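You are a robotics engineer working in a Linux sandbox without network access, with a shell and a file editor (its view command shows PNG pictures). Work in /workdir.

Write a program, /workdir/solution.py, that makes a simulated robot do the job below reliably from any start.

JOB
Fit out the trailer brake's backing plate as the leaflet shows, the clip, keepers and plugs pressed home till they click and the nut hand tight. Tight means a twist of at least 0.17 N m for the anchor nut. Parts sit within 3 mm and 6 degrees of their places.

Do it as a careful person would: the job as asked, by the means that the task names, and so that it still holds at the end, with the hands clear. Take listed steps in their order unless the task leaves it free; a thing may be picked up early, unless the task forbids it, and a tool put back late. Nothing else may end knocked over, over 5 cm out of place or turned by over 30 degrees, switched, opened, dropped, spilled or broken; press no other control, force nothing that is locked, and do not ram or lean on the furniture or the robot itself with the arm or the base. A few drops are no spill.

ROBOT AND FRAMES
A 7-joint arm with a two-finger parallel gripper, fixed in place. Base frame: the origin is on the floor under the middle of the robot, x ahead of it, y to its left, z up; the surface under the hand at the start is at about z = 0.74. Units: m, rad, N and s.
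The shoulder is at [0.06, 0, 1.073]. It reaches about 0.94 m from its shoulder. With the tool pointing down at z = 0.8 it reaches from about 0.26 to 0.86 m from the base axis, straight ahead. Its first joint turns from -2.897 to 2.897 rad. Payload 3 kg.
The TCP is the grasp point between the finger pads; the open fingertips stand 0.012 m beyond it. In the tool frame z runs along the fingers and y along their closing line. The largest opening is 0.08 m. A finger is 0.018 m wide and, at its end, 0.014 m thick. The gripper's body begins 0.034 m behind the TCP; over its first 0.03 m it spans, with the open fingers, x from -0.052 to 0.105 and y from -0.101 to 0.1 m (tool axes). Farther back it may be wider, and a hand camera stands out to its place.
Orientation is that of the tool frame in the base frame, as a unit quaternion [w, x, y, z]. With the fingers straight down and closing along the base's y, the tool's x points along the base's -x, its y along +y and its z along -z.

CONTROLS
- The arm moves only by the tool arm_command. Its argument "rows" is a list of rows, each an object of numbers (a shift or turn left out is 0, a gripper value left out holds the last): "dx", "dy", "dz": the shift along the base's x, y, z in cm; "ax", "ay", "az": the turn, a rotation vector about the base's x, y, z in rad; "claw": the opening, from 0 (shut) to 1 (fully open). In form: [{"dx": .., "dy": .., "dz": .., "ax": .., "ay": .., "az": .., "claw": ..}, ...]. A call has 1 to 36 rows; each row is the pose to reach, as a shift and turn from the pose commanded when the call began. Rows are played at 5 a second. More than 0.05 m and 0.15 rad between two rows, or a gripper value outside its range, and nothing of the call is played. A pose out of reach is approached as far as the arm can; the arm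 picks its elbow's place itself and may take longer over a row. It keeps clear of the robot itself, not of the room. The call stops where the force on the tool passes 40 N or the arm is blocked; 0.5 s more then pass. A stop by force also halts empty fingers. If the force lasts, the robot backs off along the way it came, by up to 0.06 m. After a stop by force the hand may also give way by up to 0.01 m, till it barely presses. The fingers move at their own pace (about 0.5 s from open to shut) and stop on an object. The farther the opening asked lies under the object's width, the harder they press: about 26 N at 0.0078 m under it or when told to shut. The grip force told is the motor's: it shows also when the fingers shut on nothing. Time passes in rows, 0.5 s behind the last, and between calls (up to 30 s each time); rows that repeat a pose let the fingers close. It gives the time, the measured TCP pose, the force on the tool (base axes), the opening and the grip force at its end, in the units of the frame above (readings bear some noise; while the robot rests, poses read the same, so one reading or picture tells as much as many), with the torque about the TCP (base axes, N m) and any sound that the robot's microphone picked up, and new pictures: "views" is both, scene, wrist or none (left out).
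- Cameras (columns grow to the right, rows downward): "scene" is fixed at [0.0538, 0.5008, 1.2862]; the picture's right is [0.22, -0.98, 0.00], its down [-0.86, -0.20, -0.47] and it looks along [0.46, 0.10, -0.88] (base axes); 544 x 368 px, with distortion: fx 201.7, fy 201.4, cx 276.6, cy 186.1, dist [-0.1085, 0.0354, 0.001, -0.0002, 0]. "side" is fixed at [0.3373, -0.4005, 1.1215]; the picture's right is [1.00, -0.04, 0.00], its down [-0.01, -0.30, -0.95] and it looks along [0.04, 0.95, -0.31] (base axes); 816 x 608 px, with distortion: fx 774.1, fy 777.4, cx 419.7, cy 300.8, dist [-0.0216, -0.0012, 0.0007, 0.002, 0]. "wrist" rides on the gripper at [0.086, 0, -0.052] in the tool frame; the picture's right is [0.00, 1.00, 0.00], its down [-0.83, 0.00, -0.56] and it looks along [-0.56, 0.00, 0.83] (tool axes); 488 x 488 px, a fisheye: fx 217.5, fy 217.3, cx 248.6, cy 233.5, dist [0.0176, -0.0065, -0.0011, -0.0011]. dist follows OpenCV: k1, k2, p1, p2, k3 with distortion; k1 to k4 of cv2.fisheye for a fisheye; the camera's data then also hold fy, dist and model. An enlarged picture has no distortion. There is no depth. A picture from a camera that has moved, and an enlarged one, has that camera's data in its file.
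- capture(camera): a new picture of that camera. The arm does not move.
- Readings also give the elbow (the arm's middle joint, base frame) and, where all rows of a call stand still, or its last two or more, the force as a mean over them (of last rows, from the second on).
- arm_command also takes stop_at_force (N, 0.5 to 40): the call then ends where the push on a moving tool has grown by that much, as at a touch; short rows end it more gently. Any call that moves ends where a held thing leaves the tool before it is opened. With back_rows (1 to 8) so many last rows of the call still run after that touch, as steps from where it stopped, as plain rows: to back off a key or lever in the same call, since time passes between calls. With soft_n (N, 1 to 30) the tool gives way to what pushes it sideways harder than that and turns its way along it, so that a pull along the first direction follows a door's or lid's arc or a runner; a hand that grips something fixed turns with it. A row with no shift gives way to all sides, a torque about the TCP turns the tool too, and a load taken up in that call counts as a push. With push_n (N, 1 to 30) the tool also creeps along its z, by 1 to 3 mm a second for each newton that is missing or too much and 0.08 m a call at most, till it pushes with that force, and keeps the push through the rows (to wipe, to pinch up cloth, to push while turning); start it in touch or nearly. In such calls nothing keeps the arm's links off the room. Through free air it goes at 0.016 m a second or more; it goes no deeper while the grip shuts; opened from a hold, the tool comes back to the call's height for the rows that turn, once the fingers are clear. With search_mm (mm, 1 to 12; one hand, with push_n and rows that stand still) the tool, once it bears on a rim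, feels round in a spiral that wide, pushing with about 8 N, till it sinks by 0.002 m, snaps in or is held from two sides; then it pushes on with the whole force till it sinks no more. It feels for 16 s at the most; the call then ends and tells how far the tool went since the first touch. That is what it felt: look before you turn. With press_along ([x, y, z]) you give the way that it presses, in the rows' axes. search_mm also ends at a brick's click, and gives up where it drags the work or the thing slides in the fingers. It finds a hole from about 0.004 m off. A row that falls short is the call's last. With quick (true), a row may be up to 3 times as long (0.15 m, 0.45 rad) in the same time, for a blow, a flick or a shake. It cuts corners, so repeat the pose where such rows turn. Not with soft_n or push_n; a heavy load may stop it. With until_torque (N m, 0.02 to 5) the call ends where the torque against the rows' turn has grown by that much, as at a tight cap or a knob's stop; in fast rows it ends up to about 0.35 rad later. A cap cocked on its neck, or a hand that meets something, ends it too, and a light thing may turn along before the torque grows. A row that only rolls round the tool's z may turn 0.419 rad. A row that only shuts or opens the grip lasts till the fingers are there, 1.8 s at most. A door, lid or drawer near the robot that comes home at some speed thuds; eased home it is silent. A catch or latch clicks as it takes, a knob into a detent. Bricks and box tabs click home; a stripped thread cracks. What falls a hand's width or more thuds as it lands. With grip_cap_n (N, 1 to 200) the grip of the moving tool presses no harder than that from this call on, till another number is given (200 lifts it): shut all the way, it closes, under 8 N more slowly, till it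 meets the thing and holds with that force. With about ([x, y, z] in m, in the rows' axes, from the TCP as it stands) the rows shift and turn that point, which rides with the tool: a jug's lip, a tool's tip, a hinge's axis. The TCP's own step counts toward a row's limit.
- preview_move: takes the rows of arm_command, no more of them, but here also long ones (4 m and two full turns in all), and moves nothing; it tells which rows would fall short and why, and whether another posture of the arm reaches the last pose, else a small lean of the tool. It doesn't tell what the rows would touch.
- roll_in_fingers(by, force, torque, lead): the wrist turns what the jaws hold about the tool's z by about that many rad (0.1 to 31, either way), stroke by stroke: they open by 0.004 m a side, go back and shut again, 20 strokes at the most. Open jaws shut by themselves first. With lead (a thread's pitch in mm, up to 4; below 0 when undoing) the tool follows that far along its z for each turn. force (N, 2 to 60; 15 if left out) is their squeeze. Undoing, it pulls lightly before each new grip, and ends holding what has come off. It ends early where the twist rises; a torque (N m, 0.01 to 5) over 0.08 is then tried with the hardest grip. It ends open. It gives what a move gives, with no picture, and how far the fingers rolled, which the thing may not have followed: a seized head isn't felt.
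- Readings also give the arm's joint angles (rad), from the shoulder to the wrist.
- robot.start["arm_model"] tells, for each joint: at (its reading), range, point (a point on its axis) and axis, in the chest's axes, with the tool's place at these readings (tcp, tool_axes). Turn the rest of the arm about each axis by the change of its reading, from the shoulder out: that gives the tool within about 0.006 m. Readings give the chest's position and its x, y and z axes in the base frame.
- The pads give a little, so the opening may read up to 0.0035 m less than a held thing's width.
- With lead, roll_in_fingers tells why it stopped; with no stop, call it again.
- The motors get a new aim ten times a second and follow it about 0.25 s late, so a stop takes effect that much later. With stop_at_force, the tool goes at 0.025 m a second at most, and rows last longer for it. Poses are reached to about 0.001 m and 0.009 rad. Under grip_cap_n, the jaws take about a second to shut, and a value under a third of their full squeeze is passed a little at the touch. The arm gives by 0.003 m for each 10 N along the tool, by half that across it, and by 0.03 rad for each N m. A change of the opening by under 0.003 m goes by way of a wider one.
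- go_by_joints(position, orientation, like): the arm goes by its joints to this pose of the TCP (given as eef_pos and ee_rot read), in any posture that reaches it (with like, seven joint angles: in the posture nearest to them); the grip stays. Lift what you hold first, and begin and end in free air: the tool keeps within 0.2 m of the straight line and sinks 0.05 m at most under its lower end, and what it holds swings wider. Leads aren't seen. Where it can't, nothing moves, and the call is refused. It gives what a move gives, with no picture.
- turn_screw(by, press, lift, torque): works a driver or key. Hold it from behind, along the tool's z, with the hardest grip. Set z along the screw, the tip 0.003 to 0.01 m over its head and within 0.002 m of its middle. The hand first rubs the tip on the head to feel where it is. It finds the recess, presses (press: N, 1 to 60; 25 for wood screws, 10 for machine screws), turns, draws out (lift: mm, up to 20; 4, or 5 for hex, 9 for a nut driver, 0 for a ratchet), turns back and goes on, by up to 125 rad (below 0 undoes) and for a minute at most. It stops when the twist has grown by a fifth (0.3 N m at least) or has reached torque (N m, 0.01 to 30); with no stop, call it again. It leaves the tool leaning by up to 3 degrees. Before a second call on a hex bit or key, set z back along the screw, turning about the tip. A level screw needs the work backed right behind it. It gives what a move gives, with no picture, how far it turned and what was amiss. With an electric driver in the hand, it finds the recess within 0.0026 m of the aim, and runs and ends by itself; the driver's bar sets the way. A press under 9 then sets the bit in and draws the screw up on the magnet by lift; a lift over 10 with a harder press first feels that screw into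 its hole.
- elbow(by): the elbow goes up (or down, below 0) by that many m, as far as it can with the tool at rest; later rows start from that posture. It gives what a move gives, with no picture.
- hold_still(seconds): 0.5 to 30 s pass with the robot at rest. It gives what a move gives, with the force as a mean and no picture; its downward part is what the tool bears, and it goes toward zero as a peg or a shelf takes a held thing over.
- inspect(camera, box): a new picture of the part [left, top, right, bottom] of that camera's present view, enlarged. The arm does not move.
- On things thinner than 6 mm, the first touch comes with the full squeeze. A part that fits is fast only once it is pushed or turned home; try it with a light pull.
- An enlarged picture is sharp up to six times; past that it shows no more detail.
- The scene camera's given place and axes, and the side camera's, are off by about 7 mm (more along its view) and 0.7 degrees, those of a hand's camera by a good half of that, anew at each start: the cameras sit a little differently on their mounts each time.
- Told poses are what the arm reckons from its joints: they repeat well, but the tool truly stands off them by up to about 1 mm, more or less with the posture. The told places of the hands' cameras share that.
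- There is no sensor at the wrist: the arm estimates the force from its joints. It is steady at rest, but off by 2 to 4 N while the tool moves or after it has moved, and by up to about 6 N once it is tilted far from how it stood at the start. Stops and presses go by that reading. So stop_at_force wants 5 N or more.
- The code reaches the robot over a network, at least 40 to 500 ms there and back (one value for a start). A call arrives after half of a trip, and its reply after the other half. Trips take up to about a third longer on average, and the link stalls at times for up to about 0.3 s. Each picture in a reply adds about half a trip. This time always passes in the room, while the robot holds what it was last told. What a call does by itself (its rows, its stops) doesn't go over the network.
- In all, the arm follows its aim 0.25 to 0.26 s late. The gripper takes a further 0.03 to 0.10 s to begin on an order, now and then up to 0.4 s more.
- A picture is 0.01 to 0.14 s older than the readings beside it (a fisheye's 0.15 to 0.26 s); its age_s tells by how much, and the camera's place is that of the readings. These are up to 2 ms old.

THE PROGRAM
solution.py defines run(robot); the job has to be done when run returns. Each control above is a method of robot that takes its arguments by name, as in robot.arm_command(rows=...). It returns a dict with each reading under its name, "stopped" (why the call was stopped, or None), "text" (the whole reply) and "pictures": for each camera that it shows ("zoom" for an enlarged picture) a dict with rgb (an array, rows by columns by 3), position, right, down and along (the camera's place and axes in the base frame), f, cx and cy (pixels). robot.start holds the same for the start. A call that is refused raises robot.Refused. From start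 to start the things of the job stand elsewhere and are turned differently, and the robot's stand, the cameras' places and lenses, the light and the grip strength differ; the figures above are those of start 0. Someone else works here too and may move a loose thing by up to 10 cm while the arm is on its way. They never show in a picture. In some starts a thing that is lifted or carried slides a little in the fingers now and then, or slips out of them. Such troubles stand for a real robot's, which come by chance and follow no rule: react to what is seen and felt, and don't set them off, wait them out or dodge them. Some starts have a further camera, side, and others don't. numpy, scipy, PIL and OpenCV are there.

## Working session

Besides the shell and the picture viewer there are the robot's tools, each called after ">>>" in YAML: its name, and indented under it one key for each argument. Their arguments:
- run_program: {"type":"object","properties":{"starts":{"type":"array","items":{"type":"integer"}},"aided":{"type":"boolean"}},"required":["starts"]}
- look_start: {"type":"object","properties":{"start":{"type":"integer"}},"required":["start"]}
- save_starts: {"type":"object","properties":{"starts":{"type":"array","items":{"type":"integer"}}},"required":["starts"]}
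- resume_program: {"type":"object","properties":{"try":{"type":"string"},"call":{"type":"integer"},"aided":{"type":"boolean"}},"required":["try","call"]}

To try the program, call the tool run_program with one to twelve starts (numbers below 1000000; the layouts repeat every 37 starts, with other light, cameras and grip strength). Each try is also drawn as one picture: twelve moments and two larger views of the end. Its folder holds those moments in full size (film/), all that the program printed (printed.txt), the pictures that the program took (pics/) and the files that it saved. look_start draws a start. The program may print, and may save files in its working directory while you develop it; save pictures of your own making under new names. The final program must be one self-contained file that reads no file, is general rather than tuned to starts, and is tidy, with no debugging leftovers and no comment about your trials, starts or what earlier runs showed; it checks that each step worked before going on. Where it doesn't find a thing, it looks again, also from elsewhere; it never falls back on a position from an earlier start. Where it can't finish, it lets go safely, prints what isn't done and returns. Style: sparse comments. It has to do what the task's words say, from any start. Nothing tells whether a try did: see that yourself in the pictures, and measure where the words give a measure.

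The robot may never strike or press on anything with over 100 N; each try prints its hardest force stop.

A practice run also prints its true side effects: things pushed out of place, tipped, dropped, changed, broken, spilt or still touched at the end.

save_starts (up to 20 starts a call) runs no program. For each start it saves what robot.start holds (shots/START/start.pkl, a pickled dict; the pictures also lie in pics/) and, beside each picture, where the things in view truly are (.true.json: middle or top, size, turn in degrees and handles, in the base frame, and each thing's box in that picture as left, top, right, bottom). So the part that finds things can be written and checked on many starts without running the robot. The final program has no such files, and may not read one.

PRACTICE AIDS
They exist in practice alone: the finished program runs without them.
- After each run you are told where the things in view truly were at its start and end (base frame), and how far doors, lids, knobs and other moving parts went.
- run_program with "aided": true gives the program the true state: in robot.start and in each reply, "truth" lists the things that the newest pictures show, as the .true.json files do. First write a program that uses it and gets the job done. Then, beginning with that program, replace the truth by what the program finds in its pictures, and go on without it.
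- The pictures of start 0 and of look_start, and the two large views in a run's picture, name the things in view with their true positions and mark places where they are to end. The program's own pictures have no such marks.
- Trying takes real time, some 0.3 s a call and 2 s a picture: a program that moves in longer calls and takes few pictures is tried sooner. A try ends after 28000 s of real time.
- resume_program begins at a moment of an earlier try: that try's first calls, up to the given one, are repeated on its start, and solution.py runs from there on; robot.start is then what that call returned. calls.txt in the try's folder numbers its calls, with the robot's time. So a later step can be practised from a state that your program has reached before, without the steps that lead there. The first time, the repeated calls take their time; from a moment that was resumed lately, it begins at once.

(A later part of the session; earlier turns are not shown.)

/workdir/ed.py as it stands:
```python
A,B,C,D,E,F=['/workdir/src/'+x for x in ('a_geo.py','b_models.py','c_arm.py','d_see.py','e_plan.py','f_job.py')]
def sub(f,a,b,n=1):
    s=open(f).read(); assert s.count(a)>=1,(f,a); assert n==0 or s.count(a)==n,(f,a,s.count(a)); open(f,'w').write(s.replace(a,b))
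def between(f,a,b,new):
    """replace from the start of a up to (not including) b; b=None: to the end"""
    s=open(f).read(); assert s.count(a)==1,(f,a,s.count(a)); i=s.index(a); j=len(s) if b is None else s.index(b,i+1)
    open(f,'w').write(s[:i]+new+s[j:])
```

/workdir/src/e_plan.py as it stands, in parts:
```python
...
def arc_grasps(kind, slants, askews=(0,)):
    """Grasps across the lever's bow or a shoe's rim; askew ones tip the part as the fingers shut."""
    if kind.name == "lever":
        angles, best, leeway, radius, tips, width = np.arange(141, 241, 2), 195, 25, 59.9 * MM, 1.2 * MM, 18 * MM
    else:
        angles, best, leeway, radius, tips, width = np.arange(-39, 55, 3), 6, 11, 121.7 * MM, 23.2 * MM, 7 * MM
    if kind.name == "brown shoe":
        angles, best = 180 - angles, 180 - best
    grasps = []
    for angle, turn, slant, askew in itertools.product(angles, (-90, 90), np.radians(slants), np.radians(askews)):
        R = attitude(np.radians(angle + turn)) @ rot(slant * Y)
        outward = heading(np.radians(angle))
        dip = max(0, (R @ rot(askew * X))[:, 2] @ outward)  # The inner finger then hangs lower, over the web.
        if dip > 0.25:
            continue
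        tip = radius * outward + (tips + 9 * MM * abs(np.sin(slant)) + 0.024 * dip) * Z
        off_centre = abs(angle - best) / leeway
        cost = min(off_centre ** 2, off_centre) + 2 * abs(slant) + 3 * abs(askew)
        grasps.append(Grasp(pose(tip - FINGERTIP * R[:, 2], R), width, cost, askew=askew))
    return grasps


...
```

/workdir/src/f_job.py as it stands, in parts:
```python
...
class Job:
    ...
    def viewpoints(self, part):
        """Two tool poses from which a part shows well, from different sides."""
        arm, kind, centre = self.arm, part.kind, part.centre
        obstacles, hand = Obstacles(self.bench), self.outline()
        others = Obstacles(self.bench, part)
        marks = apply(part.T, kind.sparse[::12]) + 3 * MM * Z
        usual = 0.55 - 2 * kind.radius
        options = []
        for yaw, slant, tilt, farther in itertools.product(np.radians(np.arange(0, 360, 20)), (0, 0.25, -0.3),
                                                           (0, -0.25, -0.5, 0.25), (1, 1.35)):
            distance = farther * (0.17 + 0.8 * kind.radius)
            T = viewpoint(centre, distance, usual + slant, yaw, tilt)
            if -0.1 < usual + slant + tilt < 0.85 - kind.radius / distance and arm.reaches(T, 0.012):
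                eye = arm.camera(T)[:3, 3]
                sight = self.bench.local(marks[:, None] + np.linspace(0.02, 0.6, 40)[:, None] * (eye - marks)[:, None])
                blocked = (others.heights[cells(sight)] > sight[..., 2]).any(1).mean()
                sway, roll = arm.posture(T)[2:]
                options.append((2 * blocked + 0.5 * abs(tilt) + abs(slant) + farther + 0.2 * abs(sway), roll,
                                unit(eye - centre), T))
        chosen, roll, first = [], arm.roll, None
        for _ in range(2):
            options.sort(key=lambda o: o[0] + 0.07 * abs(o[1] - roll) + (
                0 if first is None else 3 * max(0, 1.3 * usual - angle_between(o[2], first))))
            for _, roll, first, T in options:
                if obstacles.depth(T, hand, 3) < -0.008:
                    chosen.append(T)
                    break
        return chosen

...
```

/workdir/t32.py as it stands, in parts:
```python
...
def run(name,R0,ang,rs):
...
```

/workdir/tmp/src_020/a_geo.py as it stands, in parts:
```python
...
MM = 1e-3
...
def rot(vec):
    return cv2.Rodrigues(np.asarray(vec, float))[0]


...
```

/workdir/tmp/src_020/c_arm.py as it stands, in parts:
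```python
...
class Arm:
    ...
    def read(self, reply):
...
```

```bash
cd /workdir && export OMP_NUM_THREADS=1; cat > tmp/e.py <<'E'
from ed import *
sub(E,"""np.arange(-39, 55, 3), 6, 11, 121.7 * MM, 23.2 * MM, 7 * MM
    if kind.name == "brown shoe":
        angles, best = 180 - angles, 180 - best
""","""np.arange(-54, 64, 3), 6, 11, 121.7 * MM, 23.2 * MM, 7 * MM
    if kind.name == "brown shoe":
        angles, best = 180 - angles[5:-3], 180 - best
""")
sub(F,"""(0, 0.25, -0.3),
                                                           (0, -0.25, -0.5, 0.25), (1, 1.35)):""","""(0, 0.25, -0.3, -0.6),
                                                           (0, -0.25, -0.5, 0.25, 0.5), (1, 1.35)):""")
E
PYTHONPATH=. python3 tmp/e.py; cat > t33.py <<'E'
exec(open('t32.py').read().split("rs=np.arange")[0])
for yaw in (0,13,60,120,153,180,240,300): print(yaw,end=' '); run('grey shoe',rot(np.radians(yaw)*Z),0.23,np.arange(0.88,1.03,0.02))
E
timeout 560 python3 t33.py
```

```text
[0.0601 0.0001 1.073 ]
nearest 0.9678662243135857 0.9243664955887552
0 grey shoe 0.0  0.88:v2I 0.90:v2I 0.92:v2- 0.94:v2- 0.96:v2- 0.98:v2- 1.00:v2- 1.02:v2-
13 grey shoe 0.0  0.88:v2I 0.90:v2I 0.92:v2- 0.94:v2- 0.96:v2- 0.98:v2- 1.00:v2- 1.02:v2-
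60 grey shoe 0.0  0.88:v2I 0.90:v2I 0.92:v2I 0.94:v2I 0.96:v2I 0.98:v2I 1.00:v2- 1.02:v2-
120 grey shoe 0.0  0.88:v2I 0.90:v2I 0.92:v2I 0.94:v2I 0.96:v2I 0.98:v2- 1.00:v2- 1.02:v2-
153 grey shoe 0.0  0.88:v2D 0.90:v2I 0.92:v2I 0.94:v2I 0.96:v2- 0.98:v2- 1.00:v2- 1.02:v2-
180 grey shoe 0.0  0.88:v2I 0.90:v2I 0.92:v2I 0.94:v2- 0.96:v2- 0.98:v2- 1.00:v2- 1.02:v2-
240 grey shoe 0.0  0.88:v2I 0.90:v2I 0.92:v2I 0.94:v2I 0.96:v2- 0.98:v2- 1.00:v2- 1.02:v2-
300 grey shoe 0.0  0.88:v2I 0.90:v2I 0.92:v2I 0.94:v2I 0.96:v2I 0.98:v2I 1.00:v2I 1.02:v2-
```

>>> run_program:
  starts: [61,62,63,64,65,66,67,68,69,70,71,72]

```text
start 61: the program ran to its end; ended at 1601 s after 764 calls; force stops 0; side effects: none; picture: runs/022_start61/film.png
truly, at the start (base frame, m): curved magnet lever middle [0.471, 0.332, 0.782], turned -45.0 degrees; short green spring middle [0.499, -0.057, 0.746], turned 162.0 degrees; round brake magnet middle [0.359, 0.541, 0.756], turned -170.0 degrees; brown lined brake shoe middle [0.384, 0.4, 0.769], turned -45.0 degrees; grey lined brake shoe middle [0.868, -0.045, 0.769], turned -46.0 degrees; star wheel adjuster middle [0.738, -0.213, 0.763], turned 87.0 degrees; spring seat middle [0.766, 0.125, 0.76], turned -45.0 degrees; red hold down spring middle [0.613, -0.166, 0.751], turned -67.0 degrees; spring seat middle [0.799, 0.092, 0.76], turned -45.0 degrees; red hold down spring middle [0.917, 0.128, 0.751], turned -131.0 degrees; wide anchor washer middle [0.601, -0.042, 0.759], turned -45.0 degrees; white magnet clip middle [0.311, 0.157, 0.751], turned 18.0 degrees; gold spring keeper middle [0.666, -0.107, 0.754], turned 133.0 degrees; rubber blanking plug middle [0.359, 0.123, 0.758], turned -30.0 degrees; gold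 spring keeper middle [0.748, 0.222, 0.746], turned 66.0 degrees; rubber blanking plug middle [0.436, 0.013, 0.749], turned 15.0 degrees
truly, at the end (base frame, m): curved magnet lever middle [0.549, 0.185, 0.786], turned -45.0 degrees; short green spring middle [0.528, 0.124, 0.775], turned 178.0 degrees; round brake magnet middle [0.528, 0.124, 0.791], turned 127.0 degrees; brown lined brake shoe middle [0.522, 0.22, 0.781], turned -45.0 degrees; grey lined brake shoe middle [0.623, 0.119, 0.781], turned -45.0 degrees; star wheel adjuster middle [0.497, 0.093, 0.779], turned -45.0 degrees; spring seat middle [0.5, 0.236, 0.786], turned -80.0 degrees; red hold down spring middle [0.5, 0.236, 0.8], turned 18.0 degrees; spring seat middle [0.64, 0.097, 0.786], turned -120.0 degrees; red hold down spring middle [0.64, 0.096, 0.8], turned 78.0 degrees; wide anchor washer middle [0.642, 0.238, 0.785], turned 40.0 degrees; white magnet clip middle [0.528, 0.124, 0.809], turned 61.0 degrees; gold spring keeper middle [0.499, 0.236, 0.817], turned -172.0 degrees; rubber blanking plug middle [0.63, 0.155, 0.771], turned 84.0 degrees; gold spring keeper middle [0.639, 0.096, 0.817], turned 21.0 degrees; rubber blanking plug middle [0.6, 0.112, 0.772], turned 90.0 degrees

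start 62: the program ran to its end; ended at 1238 s after 517 calls; force stops 0; side effects: none; picture: runs/022_start62/film.png
truly, at the start (base frame, m): curved magnet lever middle [0.294, 0.509, 0.782], turned -45.0 degrees; short green spring middle [0.073, 0.479, 0.755], turned -168.0 degrees; round brake magnet middle [0.093, 0.409, 0.759], turned -25.0 degrees; brown lined brake shoe middle [0.169, 0.687, 0.766], turned 62.0 degrees; grey lined brake shoe middle [0.619, 0.15, 0.769], turned -45.0 degrees; star wheel adjuster middle [0.6, -0.014, 0.763], turned 47.0 degrees; spring seat middle [0.589, 0.302, 0.76], turned -45.0 degrees; red hold down spring middle [0.571, 0.267, 0.76], turned -134.0 degrees; spring seat middle [0.622, 0.269, 0.76], turned -45.0 degrees; red hold down spring middle [0.719, 0.073, 0.748], turned 45.0 degrees; wide anchor washer middle [0.424, 0.134, 0.759], turned -45.0 degrees; white magnet clip middle [0.204, 0.253, 0.747], turned -59.0 degrees; gold spring keeper middle [0.725, 0.266, 0.746], turned 116.0 degrees; rubber blanking plug middle [0.472, 0.185, 0.759], turned -45.0 degrees; gold spring keeper middle [0.257, 0.24, 0.754], turned -68.0 degrees; rubber blanking plug middle [0.407, 0.039, 0.751], turned -48.0 degrees
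truly, at the end (base frame, m): curved magnet lever middle [0.372, 0.362, 0.786], turned -44.0 degrees; short green spring middle [0.351, 0.3, 0.775], turned 148.0 degrees; round brake magnet middle [0.352, 0.3, 0.791], turned -29.0 degrees; brown lined brake shoe middle [0.345, 0.396, 0.781], turned -45.0 degrees; grey lined brake shoe middle [0.447, 0.295, 0.781], turned -45.0 degrees; star wheel adjuster middle [0.319, 0.27, 0.779], turned 135.0 degrees; spring seat middle [0.322, 0.413, 0.786], turned -7.0 degrees; red hold down spring middle [0.323, 0.412, 0.8], turned -29.0 degrees; spring seat middle [0.463, 0.272, 0.786], turned 80.0 degrees; red hold down spring middle [0.463, 0.273, 0.8], turned 5.0 degrees; wide anchor washer middle [0.465, 0.414, 0.785], turned 40.0 degrees; white magnet clip middle [0.351, 0.3, 0.809], turned -73.0 degrees; gold spring keeper middle [0.463, 0.273, 0.817], turned 140.0 degrees; rubber blanking plug middle [0.454, 0.332, 0.772], turned -103.0 degrees; gold spring keeper middle [0.323, 0.413, 0.817], turned -83.0 degrees; rubber blanking plug middle [0.424, 0.289, 0.772], turned -116.0 degrees

start 63: the program ran to its end; ended at 924 s after 450 calls; force stops 1, the hardest at 40 N; side effects: none; picture: runs/022_start63/film.png
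truly, at the start (base frame, m): curved magnet lever middle [0.435, 0.367, 0.782], turned -45.0 degrees; short green spring middle [0.263, 0.178, 0.746], turned 3.0 degrees; round brake magnet middle [0.239, 0.341, 0.759], turned -26.0 degrees; brown lined brake shoe middle [0.359, 0.512, 0.769], turned -21.0 degrees; grey lined brake shoe middle [0.76, 0.009, 0.769], turned -45.0 degrees; star wheel adjuster middle [0.672, -0.185, 0.763], turned -65.0 degrees; spring seat middle [0.73, 0.161, 0.76], turned -45.0 degrees; red hold down spring middle [0.876, 0.012, 0.76], turned -114.0 degrees; spring seat middle [0.764, 0.127, 0.76], turned -45.0 degrees; red hold down spring middle [0.717, 0.249, 0.751], turned 175.0 degrees; wide anchor washer middle [0.566, -0.007, 0.759], turned -45.0 degrees; white magnet clip middle [0.296, 0.366, 0.756], turned -67.0 degrees; gold spring keeper middle [0.616, 0.366, 0.746], turned -138.0 degrees; rubber blanking plug middle [0.703, 0.129, 0.759], turned -29.0 degrees; gold spring keeper middle [0.803, -0.073, 0.754], turned 122.0 degrees; rubber blanking plug middle [0.846, -0.048, 0.758], turned -8.0 degrees
truly, at the end (base frame, m): curved magnet lever middle [0.512, 0.22, 0.786], turned -45.0 degrees; short green spring middle [0.492, 0.158, 0.775], turned -32.0 degrees; round brake magnet middle [0.492, 0.158, 0.791], turned -91.0 degrees; brown lined brake shoe middle [0.487, 0.255, 0.781], turned -45.0 degrees; grey lined brake shoe middle [0.588, 0.154, 0.781], turned -45.0 degrees; star wheel adjuster middle [0.46, 0.128, 0.779], turned -45.0 degrees; spring seat middle [0.464, 0.272, 0.786], turned -50.0 degrees; red hold down spring middle [0.604, 0.132, 0.8], turned -35.0 degrees; spring seat middle [0.604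, 0.132, 0.786], turned 80.0 degrees; red hold down spring middle [0.464, 0.271, 0.8], turned -100.0 degrees; wide anchor washer middle [0.606, 0.274, 0.785], turned 40.0 degrees; white magnet clip middle [0.492, 0.158, 0.809], turned -122.0 degrees; gold spring keeper middle [0.464, 0.271, 0.817], turned -83.0 degrees; rubber blanking plug middle [0.595, 0.191, 0.772], turned -106.0 degrees; gold spring keeper middle [0.604, 0.131, 0.817], turned 97.0 degrees; rubber blanking plug middle [0.565, 0.148, 0.772], turned 47.0 degrees

start 64: the program ran to its end; ended at 1047 s after 472 calls; force stops 0; side effects: none; picture: runs/022_start64/film.png
truly, at the start (base frame, m): curved magnet lever middle [0.435, 0.438, 0.782], turned -45.0 degrees; short green spring middle [0.256, 0.549, 0.755], turned 170.0 degrees; round brake magnet middle [0.232, 0.397, 0.759], turned 32.0 degrees; brown lined brake shoe middle [0.348, 0.506, 0.769], turned -45.0 degrees; grey lined brake shoe middle [0.818, 0.032, 0.769], turned -176.0 degrees; star wheel adjuster middle [0.448, 0.077, 0.754], turned 142.0 degrees; spring seat middle [0.73, 0.231, 0.76], turned -45.0 degrees; red hold down spring middle [0.833, 0.246, 0.751], turned 28.0 degrees; spring seat middle [0.764, 0.198, 0.76], turned -45.0 degrees; red hold down spring middle [0.687, -0.076, 0.76], turned 132.0 degrees; wide anchor washer middle [0.566, 0.064, 0.759], turned -45.0 degrees; white magnet clip middle [0.301, 0.26, 0.756], turned 140.0 degrees; gold spring keeper middle [0.71, -0.153, 0.746], turned -170.0 degrees; rubber blanking plug middle [0.533, -0.014, 0.751], turned 131.0 degrees; gold spring keeper middle [0.704, 0.175, 0.754], turned -52.0 degrees; rubber blanking plug middle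 [0.724, 0.32, 0.749], turned -134.0 degrees
truly, at the end (base frame, m): curved magnet lever middle [0.513, 0.292, 0.786], turned -45.0 degrees; short green spring middle [0.492, 0.23, 0.775], turned 95.0 degrees; round brake magnet middle [0.491, 0.23, 0.791], turned -3.0 degrees; brown lined brake shoe middle [0.486, 0.326, 0.781], turned -45.0 degrees; grey lined brake shoe middle [0.588, 0.225, 0.781], turned -45.0 degrees; star wheel adjuster middle [0.462, 0.197, 0.779], turned 135.0 degrees; spring seat middle [0.464, 0.342, 0.786], turned 150.0 degrees; red hold down spring middle [0.604, 0.202, 0.8], turned 153.0 degrees; spring seat middle [0.604, 0.203, 0.786], turned 40.0 degrees; red hold down spring middle [0.464, 0.342, 0.8], turned 87.0 degrees; wide anchor washer middle [0.606, 0.344, 0.785], turned 39.0 degrees; white magnet clip middle [0.492, 0.23, 0.809], turned 115.0 degrees; gold spring keeper middle [0.604, 0.202, 0.817], turned -135.0 degrees; rubber blanking plug middle [0.595, 0.261, 0.772], turned -128.0 degrees; gold spring keeper middle [0.464, 0.342, 0.817], turned -37.0 degrees; rubber blanking plug middle [0.565, 0.218, 0.771], turned -59.0 degrees

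start 65: the program ran to its end; ended at 938 s after 435 calls; force stops 0; side effects: none; picture: runs/022_start65/film.png
truly, at the start (base frame, m): curved magnet lever middle [0.4, 0.403, 0.782], turned -45.0 degrees; short green spring middle [0.438, 0.054, 0.755], turned -35.0 degrees; round brake magnet middle [0.328, 0.138, 0.756], turned 173.0 degrees; brown lined brake shoe middle [0.243, 0.528, 0.769], turned 158.0 degrees; grey lined brake shoe middle [0.823, -0.029, 0.766], turned 171.0 degrees; star wheel adjuster middle [0.56, -0.054, 0.763], turned 120.0 degrees; spring seat middle [0.695, 0.196, 0.76], turned -45.0 degrees; red hold down spring middle [0.492, -0.004, 0.76], turned -133.0 degrees; spring seat middle [0.728, 0.163, 0.76], turned -45.0 degrees; red hold down spring middle [0.619, -0.031, 0.76], turned -31.0 degrees; wide anchor washer middle [0.53, 0.028, 0.759], turned -45.0 degrees; white magnet clip middle [0.234, 0.332, 0.756], turned 159.0 degrees; gold spring keeper middle [0.735, 0.232, 0.746], turned 180.0 degrees; rubber blanking plug middle [0.713, 0.077, 0.758], turned -139.0 degrees; gold spring keeper middle [0.644, 0.329, 0.746], turned -69.0 degrees; rubber blanking plug middle [0.655, -0.091, 0.758], turned -100.0 degrees
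truly, at the end (base frame, m): curved magnet lever middle [0.476, 0.256, 0.786], turned -46.0 degrees; short green spring middle [0.454, 0.194, 0.775], turned -70.0 degrees; round brake magnet middle [0.454, 0.195, 0.791], turned -133.0 degrees; brown lined brake shoe middle [0.45, 0.291, 0.781], turned -45.0 degrees; grey lined brake shoe middle [0.552, 0.189, 0.781], turned -44.0 degrees; star wheel adjuster middle [0.425, 0.163, 0.779], turned 135.0 degrees; spring seat middle [0.429, 0.307, 0.786], turned 135.0 degrees; red hold down spring middle [0.429, 0.307, 0.8], turned -29.0 degrees; spring seat middle [0.569, 0.167, 0.786], turned 40.0 degrees; red hold down spring middle [0.569, 0.167, 0.8], turned -15.0 degrees; wide anchor washer middle [0.571, 0.309, 0.785], turned 39.0 degrees; white magnet clip middle [0.454, 0.195, 0.809], turned 114.0 degrees; gold spring keeper middle [0.569, 0.167, 0.817], turned 135.0 degrees; rubber blanking plug middle [0.53, 0.183, 0.772], turned -115.0 degrees; gold spring keeper middle [0.429, 0.307, 0.817], turned -45.0 degrees; rubber blanking plug middle [0.56, 0.226, 0.771], turned 103.0 degrees

start 66: the program ran to its end; ended at 1132 s after 596 calls; force stops 2, the hardest at 40 N; side effects: none; picture: runs/022_start66/film.png
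truly, at the start (base frame, m): curved magnet lever middle [0.435, 0.509, 0.782], turned -45.0 degrees; short green spring middle [0.264, 0.349, 0.751], turned 30.0 degrees; round brake magnet middle [0.218, 0.408, 0.759], turned -130.0 degrees; brown lined brake shoe middle [0.26, 0.63, 0.77], turned -42.0 degrees; grey lined brake shoe middle [0.863, 0.117, 0.767], turned -77.0 degrees; star wheel adjuster middle [0.693, -0.046, 0.763], turned -24.0 degrees; spring seat middle [0.73, 0.302, 0.76], turned -45.0 degrees; red hold down spring middle [0.765, 0.348, 0.748], turned 138.0 degrees; spring seat middle [0.764, 0.269, 0.76], turned -45.0 degrees; red hold down spring middle [0.424, 0.21, 0.76], turned 160.0 degrees; wide anchor washer middle [0.566, 0.134, 0.759], turned -45.0 degrees; white magnet clip middle [0.297, 0.535, 0.756], turned 77.0 degrees; gold spring keeper middle [0.566, 0.062, 0.754], turned 121.0 degrees; rubber blanking plug middle [0.508, 0.081, 0.749], turned 87.0 degrees; gold spring keeper middle [0.872, 0.335, 0.746], turned -97.0 degrees; rubber blanking plug middle [0.486, 0.121, 0.75], turned -43.0 degrees
truly, at the end (base frame, m): curved magnet lever middle [0.513, 0.362, 0.786], turned -45.0 degrees; short green spring middle [0.492, 0.301, 0.775], turned 35.0 degrees; round brake magnet middle [0.492, 0.3, 0.791], turned -135.0 degrees; brown lined brake shoe middle [0.486, 0.396, 0.781], turned -45.0 degrees; grey lined brake shoe middle [0.588, 0.295, 0.781], turned -45.0 degrees; star wheel adjuster middle [0.46, 0.27, 0.779], turned -45.0 degrees; spring seat middle [0.465, 0.413, 0.786], turned -31.0 degrees; red hold down spring middle [0.604, 0.273, 0.8], turned 174.0 degrees; spring seat middle [0.604, 0.272, 0.786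], turned -90.0 degrees; red hold down spring middle [0.464, 0.412, 0.8], turned 85.0 degrees; wide anchor washer middle [0.607, 0.415, 0.785], turned 16.0 degrees; white magnet clip middle [0.492, 0.301, 0.809], turned 53.0 degrees; gold spring keeper middle [0.464, 0.413, 0.817], turned 46.0 degrees; rubber blanking plug middle [0.565, 0.289, 0.771], turned 2.0 degrees; gold spring keeper middle [0.604, 0.273, 0.817], turned -82.0 degrees; rubber blanking plug middle [0.595, 0.332, 0.772], turned 26.0 degrees

start 67: the program ran to its end; ended at 955 s after 415 calls; force stops 0; side effects: none; picture: runs/022_start67/film.png
truly, at the start (base frame, m): curved magnet lever middle [0.435, 0.509, 0.782], turned -45.0 degrees; short green spring middle [0.339, 0.436, 0.755], turned -73.0 degrees; round brake magnet middle [0.205, 0.41, 0.758], turned -108.0 degrees; brown lined brake shoe middle [0.325, 0.609, 0.769], turned -66.0 degrees; grey lined brake shoe middle [0.826, 0.156, 0.769], turned -36.0 degrees; star wheel adjuster middle [0.647, 0.031, 0.767], turned -45.0 degrees; spring seat middle [0.73, 0.302, 0.76], turned -45.0 degrees; red hold down spring middle [0.695, 0.427, 0.751], turned -46.0 degrees; spring seat middle [0.764, 0.269, 0.76], turned -45.0 degrees; red hold down spring middle [0.66, 0.112, 0.76], turned 145.0 degrees; wide anchor washer middle [0.566, 0.134, 0.759], turned -45.0 degrees; white magnet clip middle [0.346, 0.235, 0.747], turned -85.0 degrees; gold spring keeper middle [0.708, -0.008, 0.754], turned 100.0 degrees; rubber blanking plug middle [0.679, 0.058, 0.758], turned 55.0 degrees; gold spring keeper middle [0.778, 0.343, 0.746], turned -141.0 degrees; rubber blanking plug middle [0.429, 0.175, 0.749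], turned 137.0 degrees
truly, at the end (base frame, m): curved magnet lever middle [0.512, 0.362, 0.786], turned -45.0 degrees; short green spring middle [0.491, 0.301, 0.775], turned -148.0 degrees; round brake magnet middle [0.491, 0.301, 0.791], turned 134.0 degrees; brown lined brake shoe middle [0.486, 0.396, 0.781], turned -45.0 degrees; grey lined brake shoe middle [0.588, 0.295, 0.781], turned -44.0 degrees; star wheel adjuster middle [0.46, 0.269, 0.779], turned -45.0 degrees; spring seat middle [0.465, 0.413, 0.786], turned -40.0 degrees; red hold down spring middle [0.603, 0.273, 0.8], turned -132.0 degrees; spring seat middle [0.604, 0.273, 0.786], turned 90.0 degrees; red hold down spring middle [0.464, 0.413, 0.8], turned -141.0 degrees; wide anchor washer middle [0.607, 0.415, 0.785], turned 54.0 degrees; white magnet clip middle [0.491, 0.3, 0.809], turned -100.0 degrees; gold spring keeper middle [0.464, 0.413, 0.817], turned 145.0 degrees; rubber blanking plug middle [0.565, 0.289, 0.772], turned 101.0 degrees; gold spring keeper middle [0.604, 0.273, 0.817], turned 164.0 degrees; rubber blanking plug middle [0.595, 0.332, 0.772], turned -108.0 degrees

start 68: the program ran to its end; ended at 1211 s after 487 calls; force stops 0; side effects: none; picture: runs/022_start68/film.png
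truly, at the start (base frame, m): curved magnet lever middle [0.223, 0.65, 0.782], turned -45.0 degrees; short green spring middle [0.068, 0.499, 0.755], turned 126.0 degrees; round brake magnet middle [0.0, 0.578, 0.759], turned -19.0 degrees; brown lined brake shoe middle [0.136, 0.718, 0.769], turned -45.0 degrees; grey lined brake shoe middle [0.652, 0.359, 0.766], turned 125.0 degrees; star wheel adjuster middle [0.408, 0.161, 0.763], turned 148.0 degrees; spring seat middle [0.518, 0.443, 0.76], turned -45.0 degrees; red hold down spring middle [0.514, 0.544, 0.751], turned -92.0 degrees; spring seat middle [0.552, 0.41, 0.76], turned -45.0 degrees; red hold down spring middle [0.607, 0.455, 0.751], turned -148.0 degrees; wide anchor washer middle [0.354, 0.276, 0.759], turned -45.0 degrees; white magnet clip middle [0.091, 0.835, 0.747], turned 128.0 degrees; gold spring keeper middle [0.425, 0.325, 0.754], turned 88.0 degrees; rubber blanking plug middle [0.564, 0.488, 0.751], turned -24.0 degrees; gold spring keeper middle [0.585, 0.174, 0.751], turned 25.0 degrees; rubber blanking plug middle [0.512, 0.226, 0.758], turned 106.0 degrees
truly, at the end (base frame, m): curved magnet lever middle [0.301, 0.503, 0.786], turned -44.0 degrees; short green spring middle [0.28, 0.441, 0.775], turned 141.0 degrees; round brake magnet middle [0.28, 0.442, 0.791], turned -74.0 degrees; brown lined brake shoe middle [0.274, 0.538, 0.781], turned -45.0 degrees; grey lined brake shoe middle [0.375, 0.437, 0.781], turned -45.0 degrees; star wheel adjuster middle [0.25, 0.41, 0.779], turned -45.0 degrees; spring seat middle [0.253, 0.554, 0.786], turned -22.0 degrees; red hold down spring middle [0.252, 0.555, 0.8], turned -38.0 degrees; spring seat middle [0.392, 0.415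, 0.786], turned -100.0 degrees; red hold down spring middle [0.392, 0.415, 0.8], turned 157.0 degrees; wide anchor washer middle [0.394, 0.557, 0.785], turned 40.0 degrees; white magnet clip middle [0.28, 0.441, 0.809], turned 103.0 degrees; gold spring keeper middle [0.252, 0.554, 0.817], turned 103.0 degrees; rubber blanking plug middle [0.353, 0.431, 0.771], turned 46.0 degrees; gold spring keeper middle [0.392, 0.414, 0.817], turned 77.0 degrees; rubber blanking plug middle [0.383, 0.474, 0.771], turned 161.0 degrees

start 69: the program ran to its end; ended at 1059 s after 482 calls; force stops 0; side effects: none; picture: runs/022_start69/film.png
truly, at the start (base frame, m): curved magnet lever middle [0.294, 0.579, 0.782], turned -45.0 degrees; short green spring middle [0.235, 0.289, 0.746], turned -162.0 degrees; round brake magnet middle [0.08, 0.46, 0.757], turned 116.0 degrees; brown lined brake shoe middle [0.246, 0.748, 0.767], turned 122.0 degrees; grey lined brake shoe middle [0.684, 0.176, 0.769], turned -30.0 degrees; star wheel adjuster middle [0.505, 0.102, 0.767], turned -45.0 degrees; spring seat middle [0.589, 0.373, 0.76], turned -45.0 degrees; red hold down spring middle [0.539, 0.522, 0.751], turned -176.0 degrees; spring seat middle [0.622, 0.339, 0.76], turned -45.0 degrees; red hold down spring middle [0.739, 0.353, 0.751], turned 40.0 degrees; wide anchor washer middle [0.424, 0.205, 0.759], turned -45.0 degrees; white magnet clip middle [0.347, 0.228, 0.756], turned -168.0 degrees; gold spring keeper middle [0.54, 0.205, 0.754], turned -35.0 degrees; rubber blanking plug middle [0.175, 0.4, 0.758], turned 123.0 degrees; gold spring keeper middle [0.591, 0.461, 0.746], turned -51.0 degrees; rubber blanking plug middle [0.614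, 0.272, 0.758], turned 180.0 degrees
truly, at the end (base frame, m): curved magnet lever middle [0.371, 0.433, 0.786], turned -45.0 degrees; short green spring middle [0.349, 0.371, 0.775], turned -157.0 degrees; round brake magnet middle [0.35, 0.371, 0.791], turned 8.0 degrees; brown lined brake shoe middle [0.344, 0.467, 0.781], turned -46.0 degrees; grey lined brake shoe middle [0.446, 0.365, 0.781], turned -44.0 degrees; star wheel adjuster middle [0.319, 0.341, 0.779], turned -45.0 degrees; spring seat middle [0.322, 0.484, 0.786], turned -40.0 degrees; red hold down spring middle [0.323, 0.484, 0.8], turned -91.0 degrees; spring seat middle [0.463, 0.344, 0.786], turned 60.0 degrees; red hold down spring middle [0.463, 0.343, 0.8], turned 44.0 degrees; wide anchor washer middle [0.465, 0.486, 0.785], turned 39.0 degrees; white magnet clip middle [0.35, 0.372, 0.809], turned -142.0 degrees; gold spring keeper middle [0.323, 0.484, 0.817], turned -50.0 degrees; rubber blanking plug middle [0.454, 0.403, 0.771], turned 88.0 degrees; gold spring keeper middle [0.463, 0.344, 0.817], turned -96.0 degrees; rubber blanking plug middle [0.424, 0.36, 0.771], turned -124.0 degrees

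start 70: the program ran to its end; ended at 1080 s after 536 calls; force stops 0; side effects: none; picture: runs/022_start70/film.png
truly, at the start (base frame, m): curved magnet lever middle [0.223, 0.65, 0.782], turned -45.0 degrees; short green spring middle [0.118, 0.442, 0.755], turned -37.0 degrees; round brake magnet middle [0.046, 0.582, 0.759], turned 100.0 degrees; brown lined brake shoe middle [0.102, 0.775, 0.769], turned 148.0 degrees; grey lined brake shoe middle [0.621, 0.231, 0.766], turned 14.0 degrees; star wheel adjuster middle [0.484, 0.105, 0.763], turned 109.0 degrees; spring seat middle [0.518, 0.443, 0.76], turned -45.0 degrees; red hold down spring middle [0.368, 0.214, 0.76], turned 95.0 degrees; spring seat middle [0.552, 0.41, 0.76], turned -45.0 degrees; red hold down spring middle [0.692, 0.473, 0.751], turned 121.0 degrees; wide anchor washer middle [0.354, 0.276, 0.759], turned -45.0 degrees; white magnet clip middle [0.368, 0.683, 0.747], turned -98.0 degrees; gold spring keeper middle [0.503, 0.53, 0.75], turned -143.0 degrees; rubber blanking plug middle [0.465, 0.194, 0.758], turned -158.0 degrees; gold spring keeper middle [0.162, 0.351, 0.746], turned -84.0 degrees; rubber blanking plug middle [0.456, 0.279, 0.758], turned -115.0 degrees
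truly, at the end (base frame, m): curved magnet lever middle [0.301, 0.503, 0.786], turned -44.0 degrees; short green spring middle [0.28, 0.441, 0.775], turned -22.0 degrees; round brake magnet middle [0.28, 0.441, 0.791], turned 55.0 degrees; brown lined brake shoe middle [0.274, 0.537, 0.781], turned -45.0 degrees; grey lined brake shoe middle [0.376, 0.436, 0.781], turned -45.0 degrees; star wheel adjuster middle [0.248, 0.41, 0.779], turned 135.0 degrees; spring seat middle [0.252, 0.554, 0.786], turned 169.0 degrees; red hold down spring middle [0.252, 0.555, 0.8], turned 39.0 degrees; spring seat middle [0.392, 0.415, 0.786], turned 30.0 degrees; red hold down spring middle [0.391, 0.415, 0.8], turned 167.0 degrees; wide anchor washer middle [0.394, 0.556, 0.785], turned 40.0 degrees; white magnet clip middle [0.28, 0.441, 0.809], turned -102.0 degrees; gold spring keeper middle [0.392, 0.414, 0.817], turned 12.0 degrees; rubber blanking plug middle [0.353, 0.431, 0.772], turned -126.0 degrees; gold spring keeper middle [0.252, 0.554, 0.817], turned -98.0 degrees; rubber blanking plug middle [0.383, 0.474, 0.772], turned -59.0 degrees

start 71: the program ran to its end; ended at 1164 s after 484 calls; force stops 0; side effects: none; picture: runs/022_start71/film.png
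truly, at the start (base frame, m): curved magnet lever middle [0.435, 0.438, 0.782], turned -45.0 degrees; short green spring middle [0.402, 0.133, 0.751], turned 135.0 degrees; round brake magnet middle [0.242, 0.478, 0.759], turned 146.0 degrees; brown lined brake shoe middle [0.33, 0.61, 0.767], turned 68.0 degrees; grey lined brake shoe middle [0.76, 0.08, 0.769], turned -45.0 degrees; star wheel adjuster middle [0.607, -0.043, 0.763], turned -139.0 degrees; spring seat middle [0.73, 0.231, 0.76], turned -45.0 degrees; red hold down spring middle [0.87, 0.286, 0.751], turned 74.0 degrees; spring seat middle [0.764, 0.198, 0.76], turned -45.0 degrees; red hold down spring middle [0.48, 0.057, 0.751], turned 89.0 degrees; wide anchor washer middle [0.566, 0.064, 0.759], turned -45.0 degrees; white magnet clip middle [0.194, 0.367, 0.756], turned -25.0 degrees; gold spring keeper middle [0.653, 0.153, 0.754], turned -45.0 degrees; rubber blanking plug middle [0.63, -0.12, 0.749], turned -70.0 degrees; gold spring keeper middle [0.432, 0.091, 0.746], turned -20.0 degrees; rubber blanking plug middle [0.827, -0.033, 0.751], turned -135.0 degrees
truly, at the end (base frame, m): curved magnet lever middle [0.513, 0.292, 0.786], turned -45.0 degrees; short green spring middle [0.492, 0.23, 0.775], turned -39.0 degrees; round brake magnet middle [0.492, 0.23, 0.791], turned 101.0 degrees; brown lined brake shoe middle [0.487, 0.326, 0.781], turned -45.0 degrees; grey lined brake shoe middle [0.587, 0.224, 0.781], turned -45.0 degrees; star wheel adjuster middle [0.461, 0.197, 0.779], turned -45.0 degrees; spring seat middle [0.464, 0.342, 0.786], turned -39.0 degrees; red hold down spring middle [0.605, 0.201, 0.8], turned 14.0 degrees; spring seat middle [0.605, 0.202,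 0.786], turned 79.0 degrees; red hold down spring middle [0.465, 0.342, 0.8], turned 165.0 degrees; wide anchor washer middle [0.606, 0.344, 0.785], turned -32.0 degrees; white magnet clip middle [0.492, 0.23, 0.809], turned -70.0 degrees; gold spring keeper middle [0.604, 0.202, 0.817], turned -31.0 degrees; rubber blanking plug middle [0.595, 0.261, 0.771], turned 14.0 degrees; gold spring keeper middle [0.464, 0.342, 0.817], turned 24.0 degrees; rubber blanking plug middle [0.565, 0.218, 0.771], turned 78.0 degrees

start 72: the program ran to its end; ended at 1201 s after 601 calls; force stops 1, the hardest at 40 N; side effects: none; picture: runs/022_start72/film.png
truly, at the start (base frame, m): curved magnet lever middle [0.257, 0.569, 0.774], turned -54.0 degrees; short green spring middle [0.195, 0.267, 0.751], turned -46.0 degrees; round brake magnet middle [0.119, 0.395, 0.759], turned -8.0 degrees; brown lined brake shoe middle [0.155, 0.701, 0.765], turned 114.0 degrees; grey lined brake shoe middle [0.619, 0.15, 0.769], turned -45.0 degrees; star wheel adjuster middle [0.518, -0.062, 0.754], turned -38.0 degrees; spring seat middle [0.589, 0.302, 0.76], turned -45.0 degrees; red hold down spring middle [0.256, 0.188, 0.751], turned 145.0 degrees; spring seat middle [0.622, 0.269, 0.76], turned -45.0 degrees; red hold down spring middle [0.657, 0.016, 0.748], turned -135.0 degrees; wide anchor washer middle [0.424, 0.134, 0.759], turned -45.0 degrees; white magnet clip middle [0.333, 0.133, 0.749], turned 134.0 degrees; gold spring keeper middle [0.662, 0.329, 0.746], turned 178.0 degrees; rubber blanking plug middle [0.564, 0.216, 0.758], turned 15.0 degrees; gold spring keeper middle [0.426, 0.01, 0.745], turned 47.0 degrees; rubber blanking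 plug middle [0.459, 0.083, 0.758], turned -74.0 degrees
truly, at the end (base frame, m): curved magnet lever middle [0.371, 0.362, 0.786], turned -46.0 degrees; short green spring middle [0.35, 0.3, 0.775], turned -87.0 degrees; round brake magnet middle [0.35, 0.3, 0.791], turned -43.0 degrees; brown lined brake shoe middle [0.345, 0.397, 0.781], turned -45.0 degrees; grey lined brake shoe middle [0.446, 0.295, 0.781], turned -45.0 degrees; star wheel adjuster middle [0.321, 0.268, 0.779], turned -45.0 degrees; spring seat middle [0.323, 0.413, 0.786], turned -30.0 degrees; red hold down spring middle [0.322, 0.414, 0.8], turned -130.0 degrees; spring seat middle [0.462, 0.273, 0.786], turned 40.0 degrees; red hold down spring middle [0.462, 0.273, 0.8], turned 80.0 degrees; wide anchor washer middle [0.465, 0.414, 0.785], turned -87.0 degrees; white magnet clip middle [0.349, 0.3, 0.809], turned -117.0 degrees; gold spring keeper middle [0.462, 0.273, 0.817], turned 132.0 degrees; rubber blanking plug middle [0.423, 0.289, 0.772], turned 70.0 degrees; gold spring keeper middle [0.323, 0.413, 0.817], turned -120.0 degrees; rubber blanking plug middle [0.454, 0.332, 0.772], turned -53.0 degrees
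```

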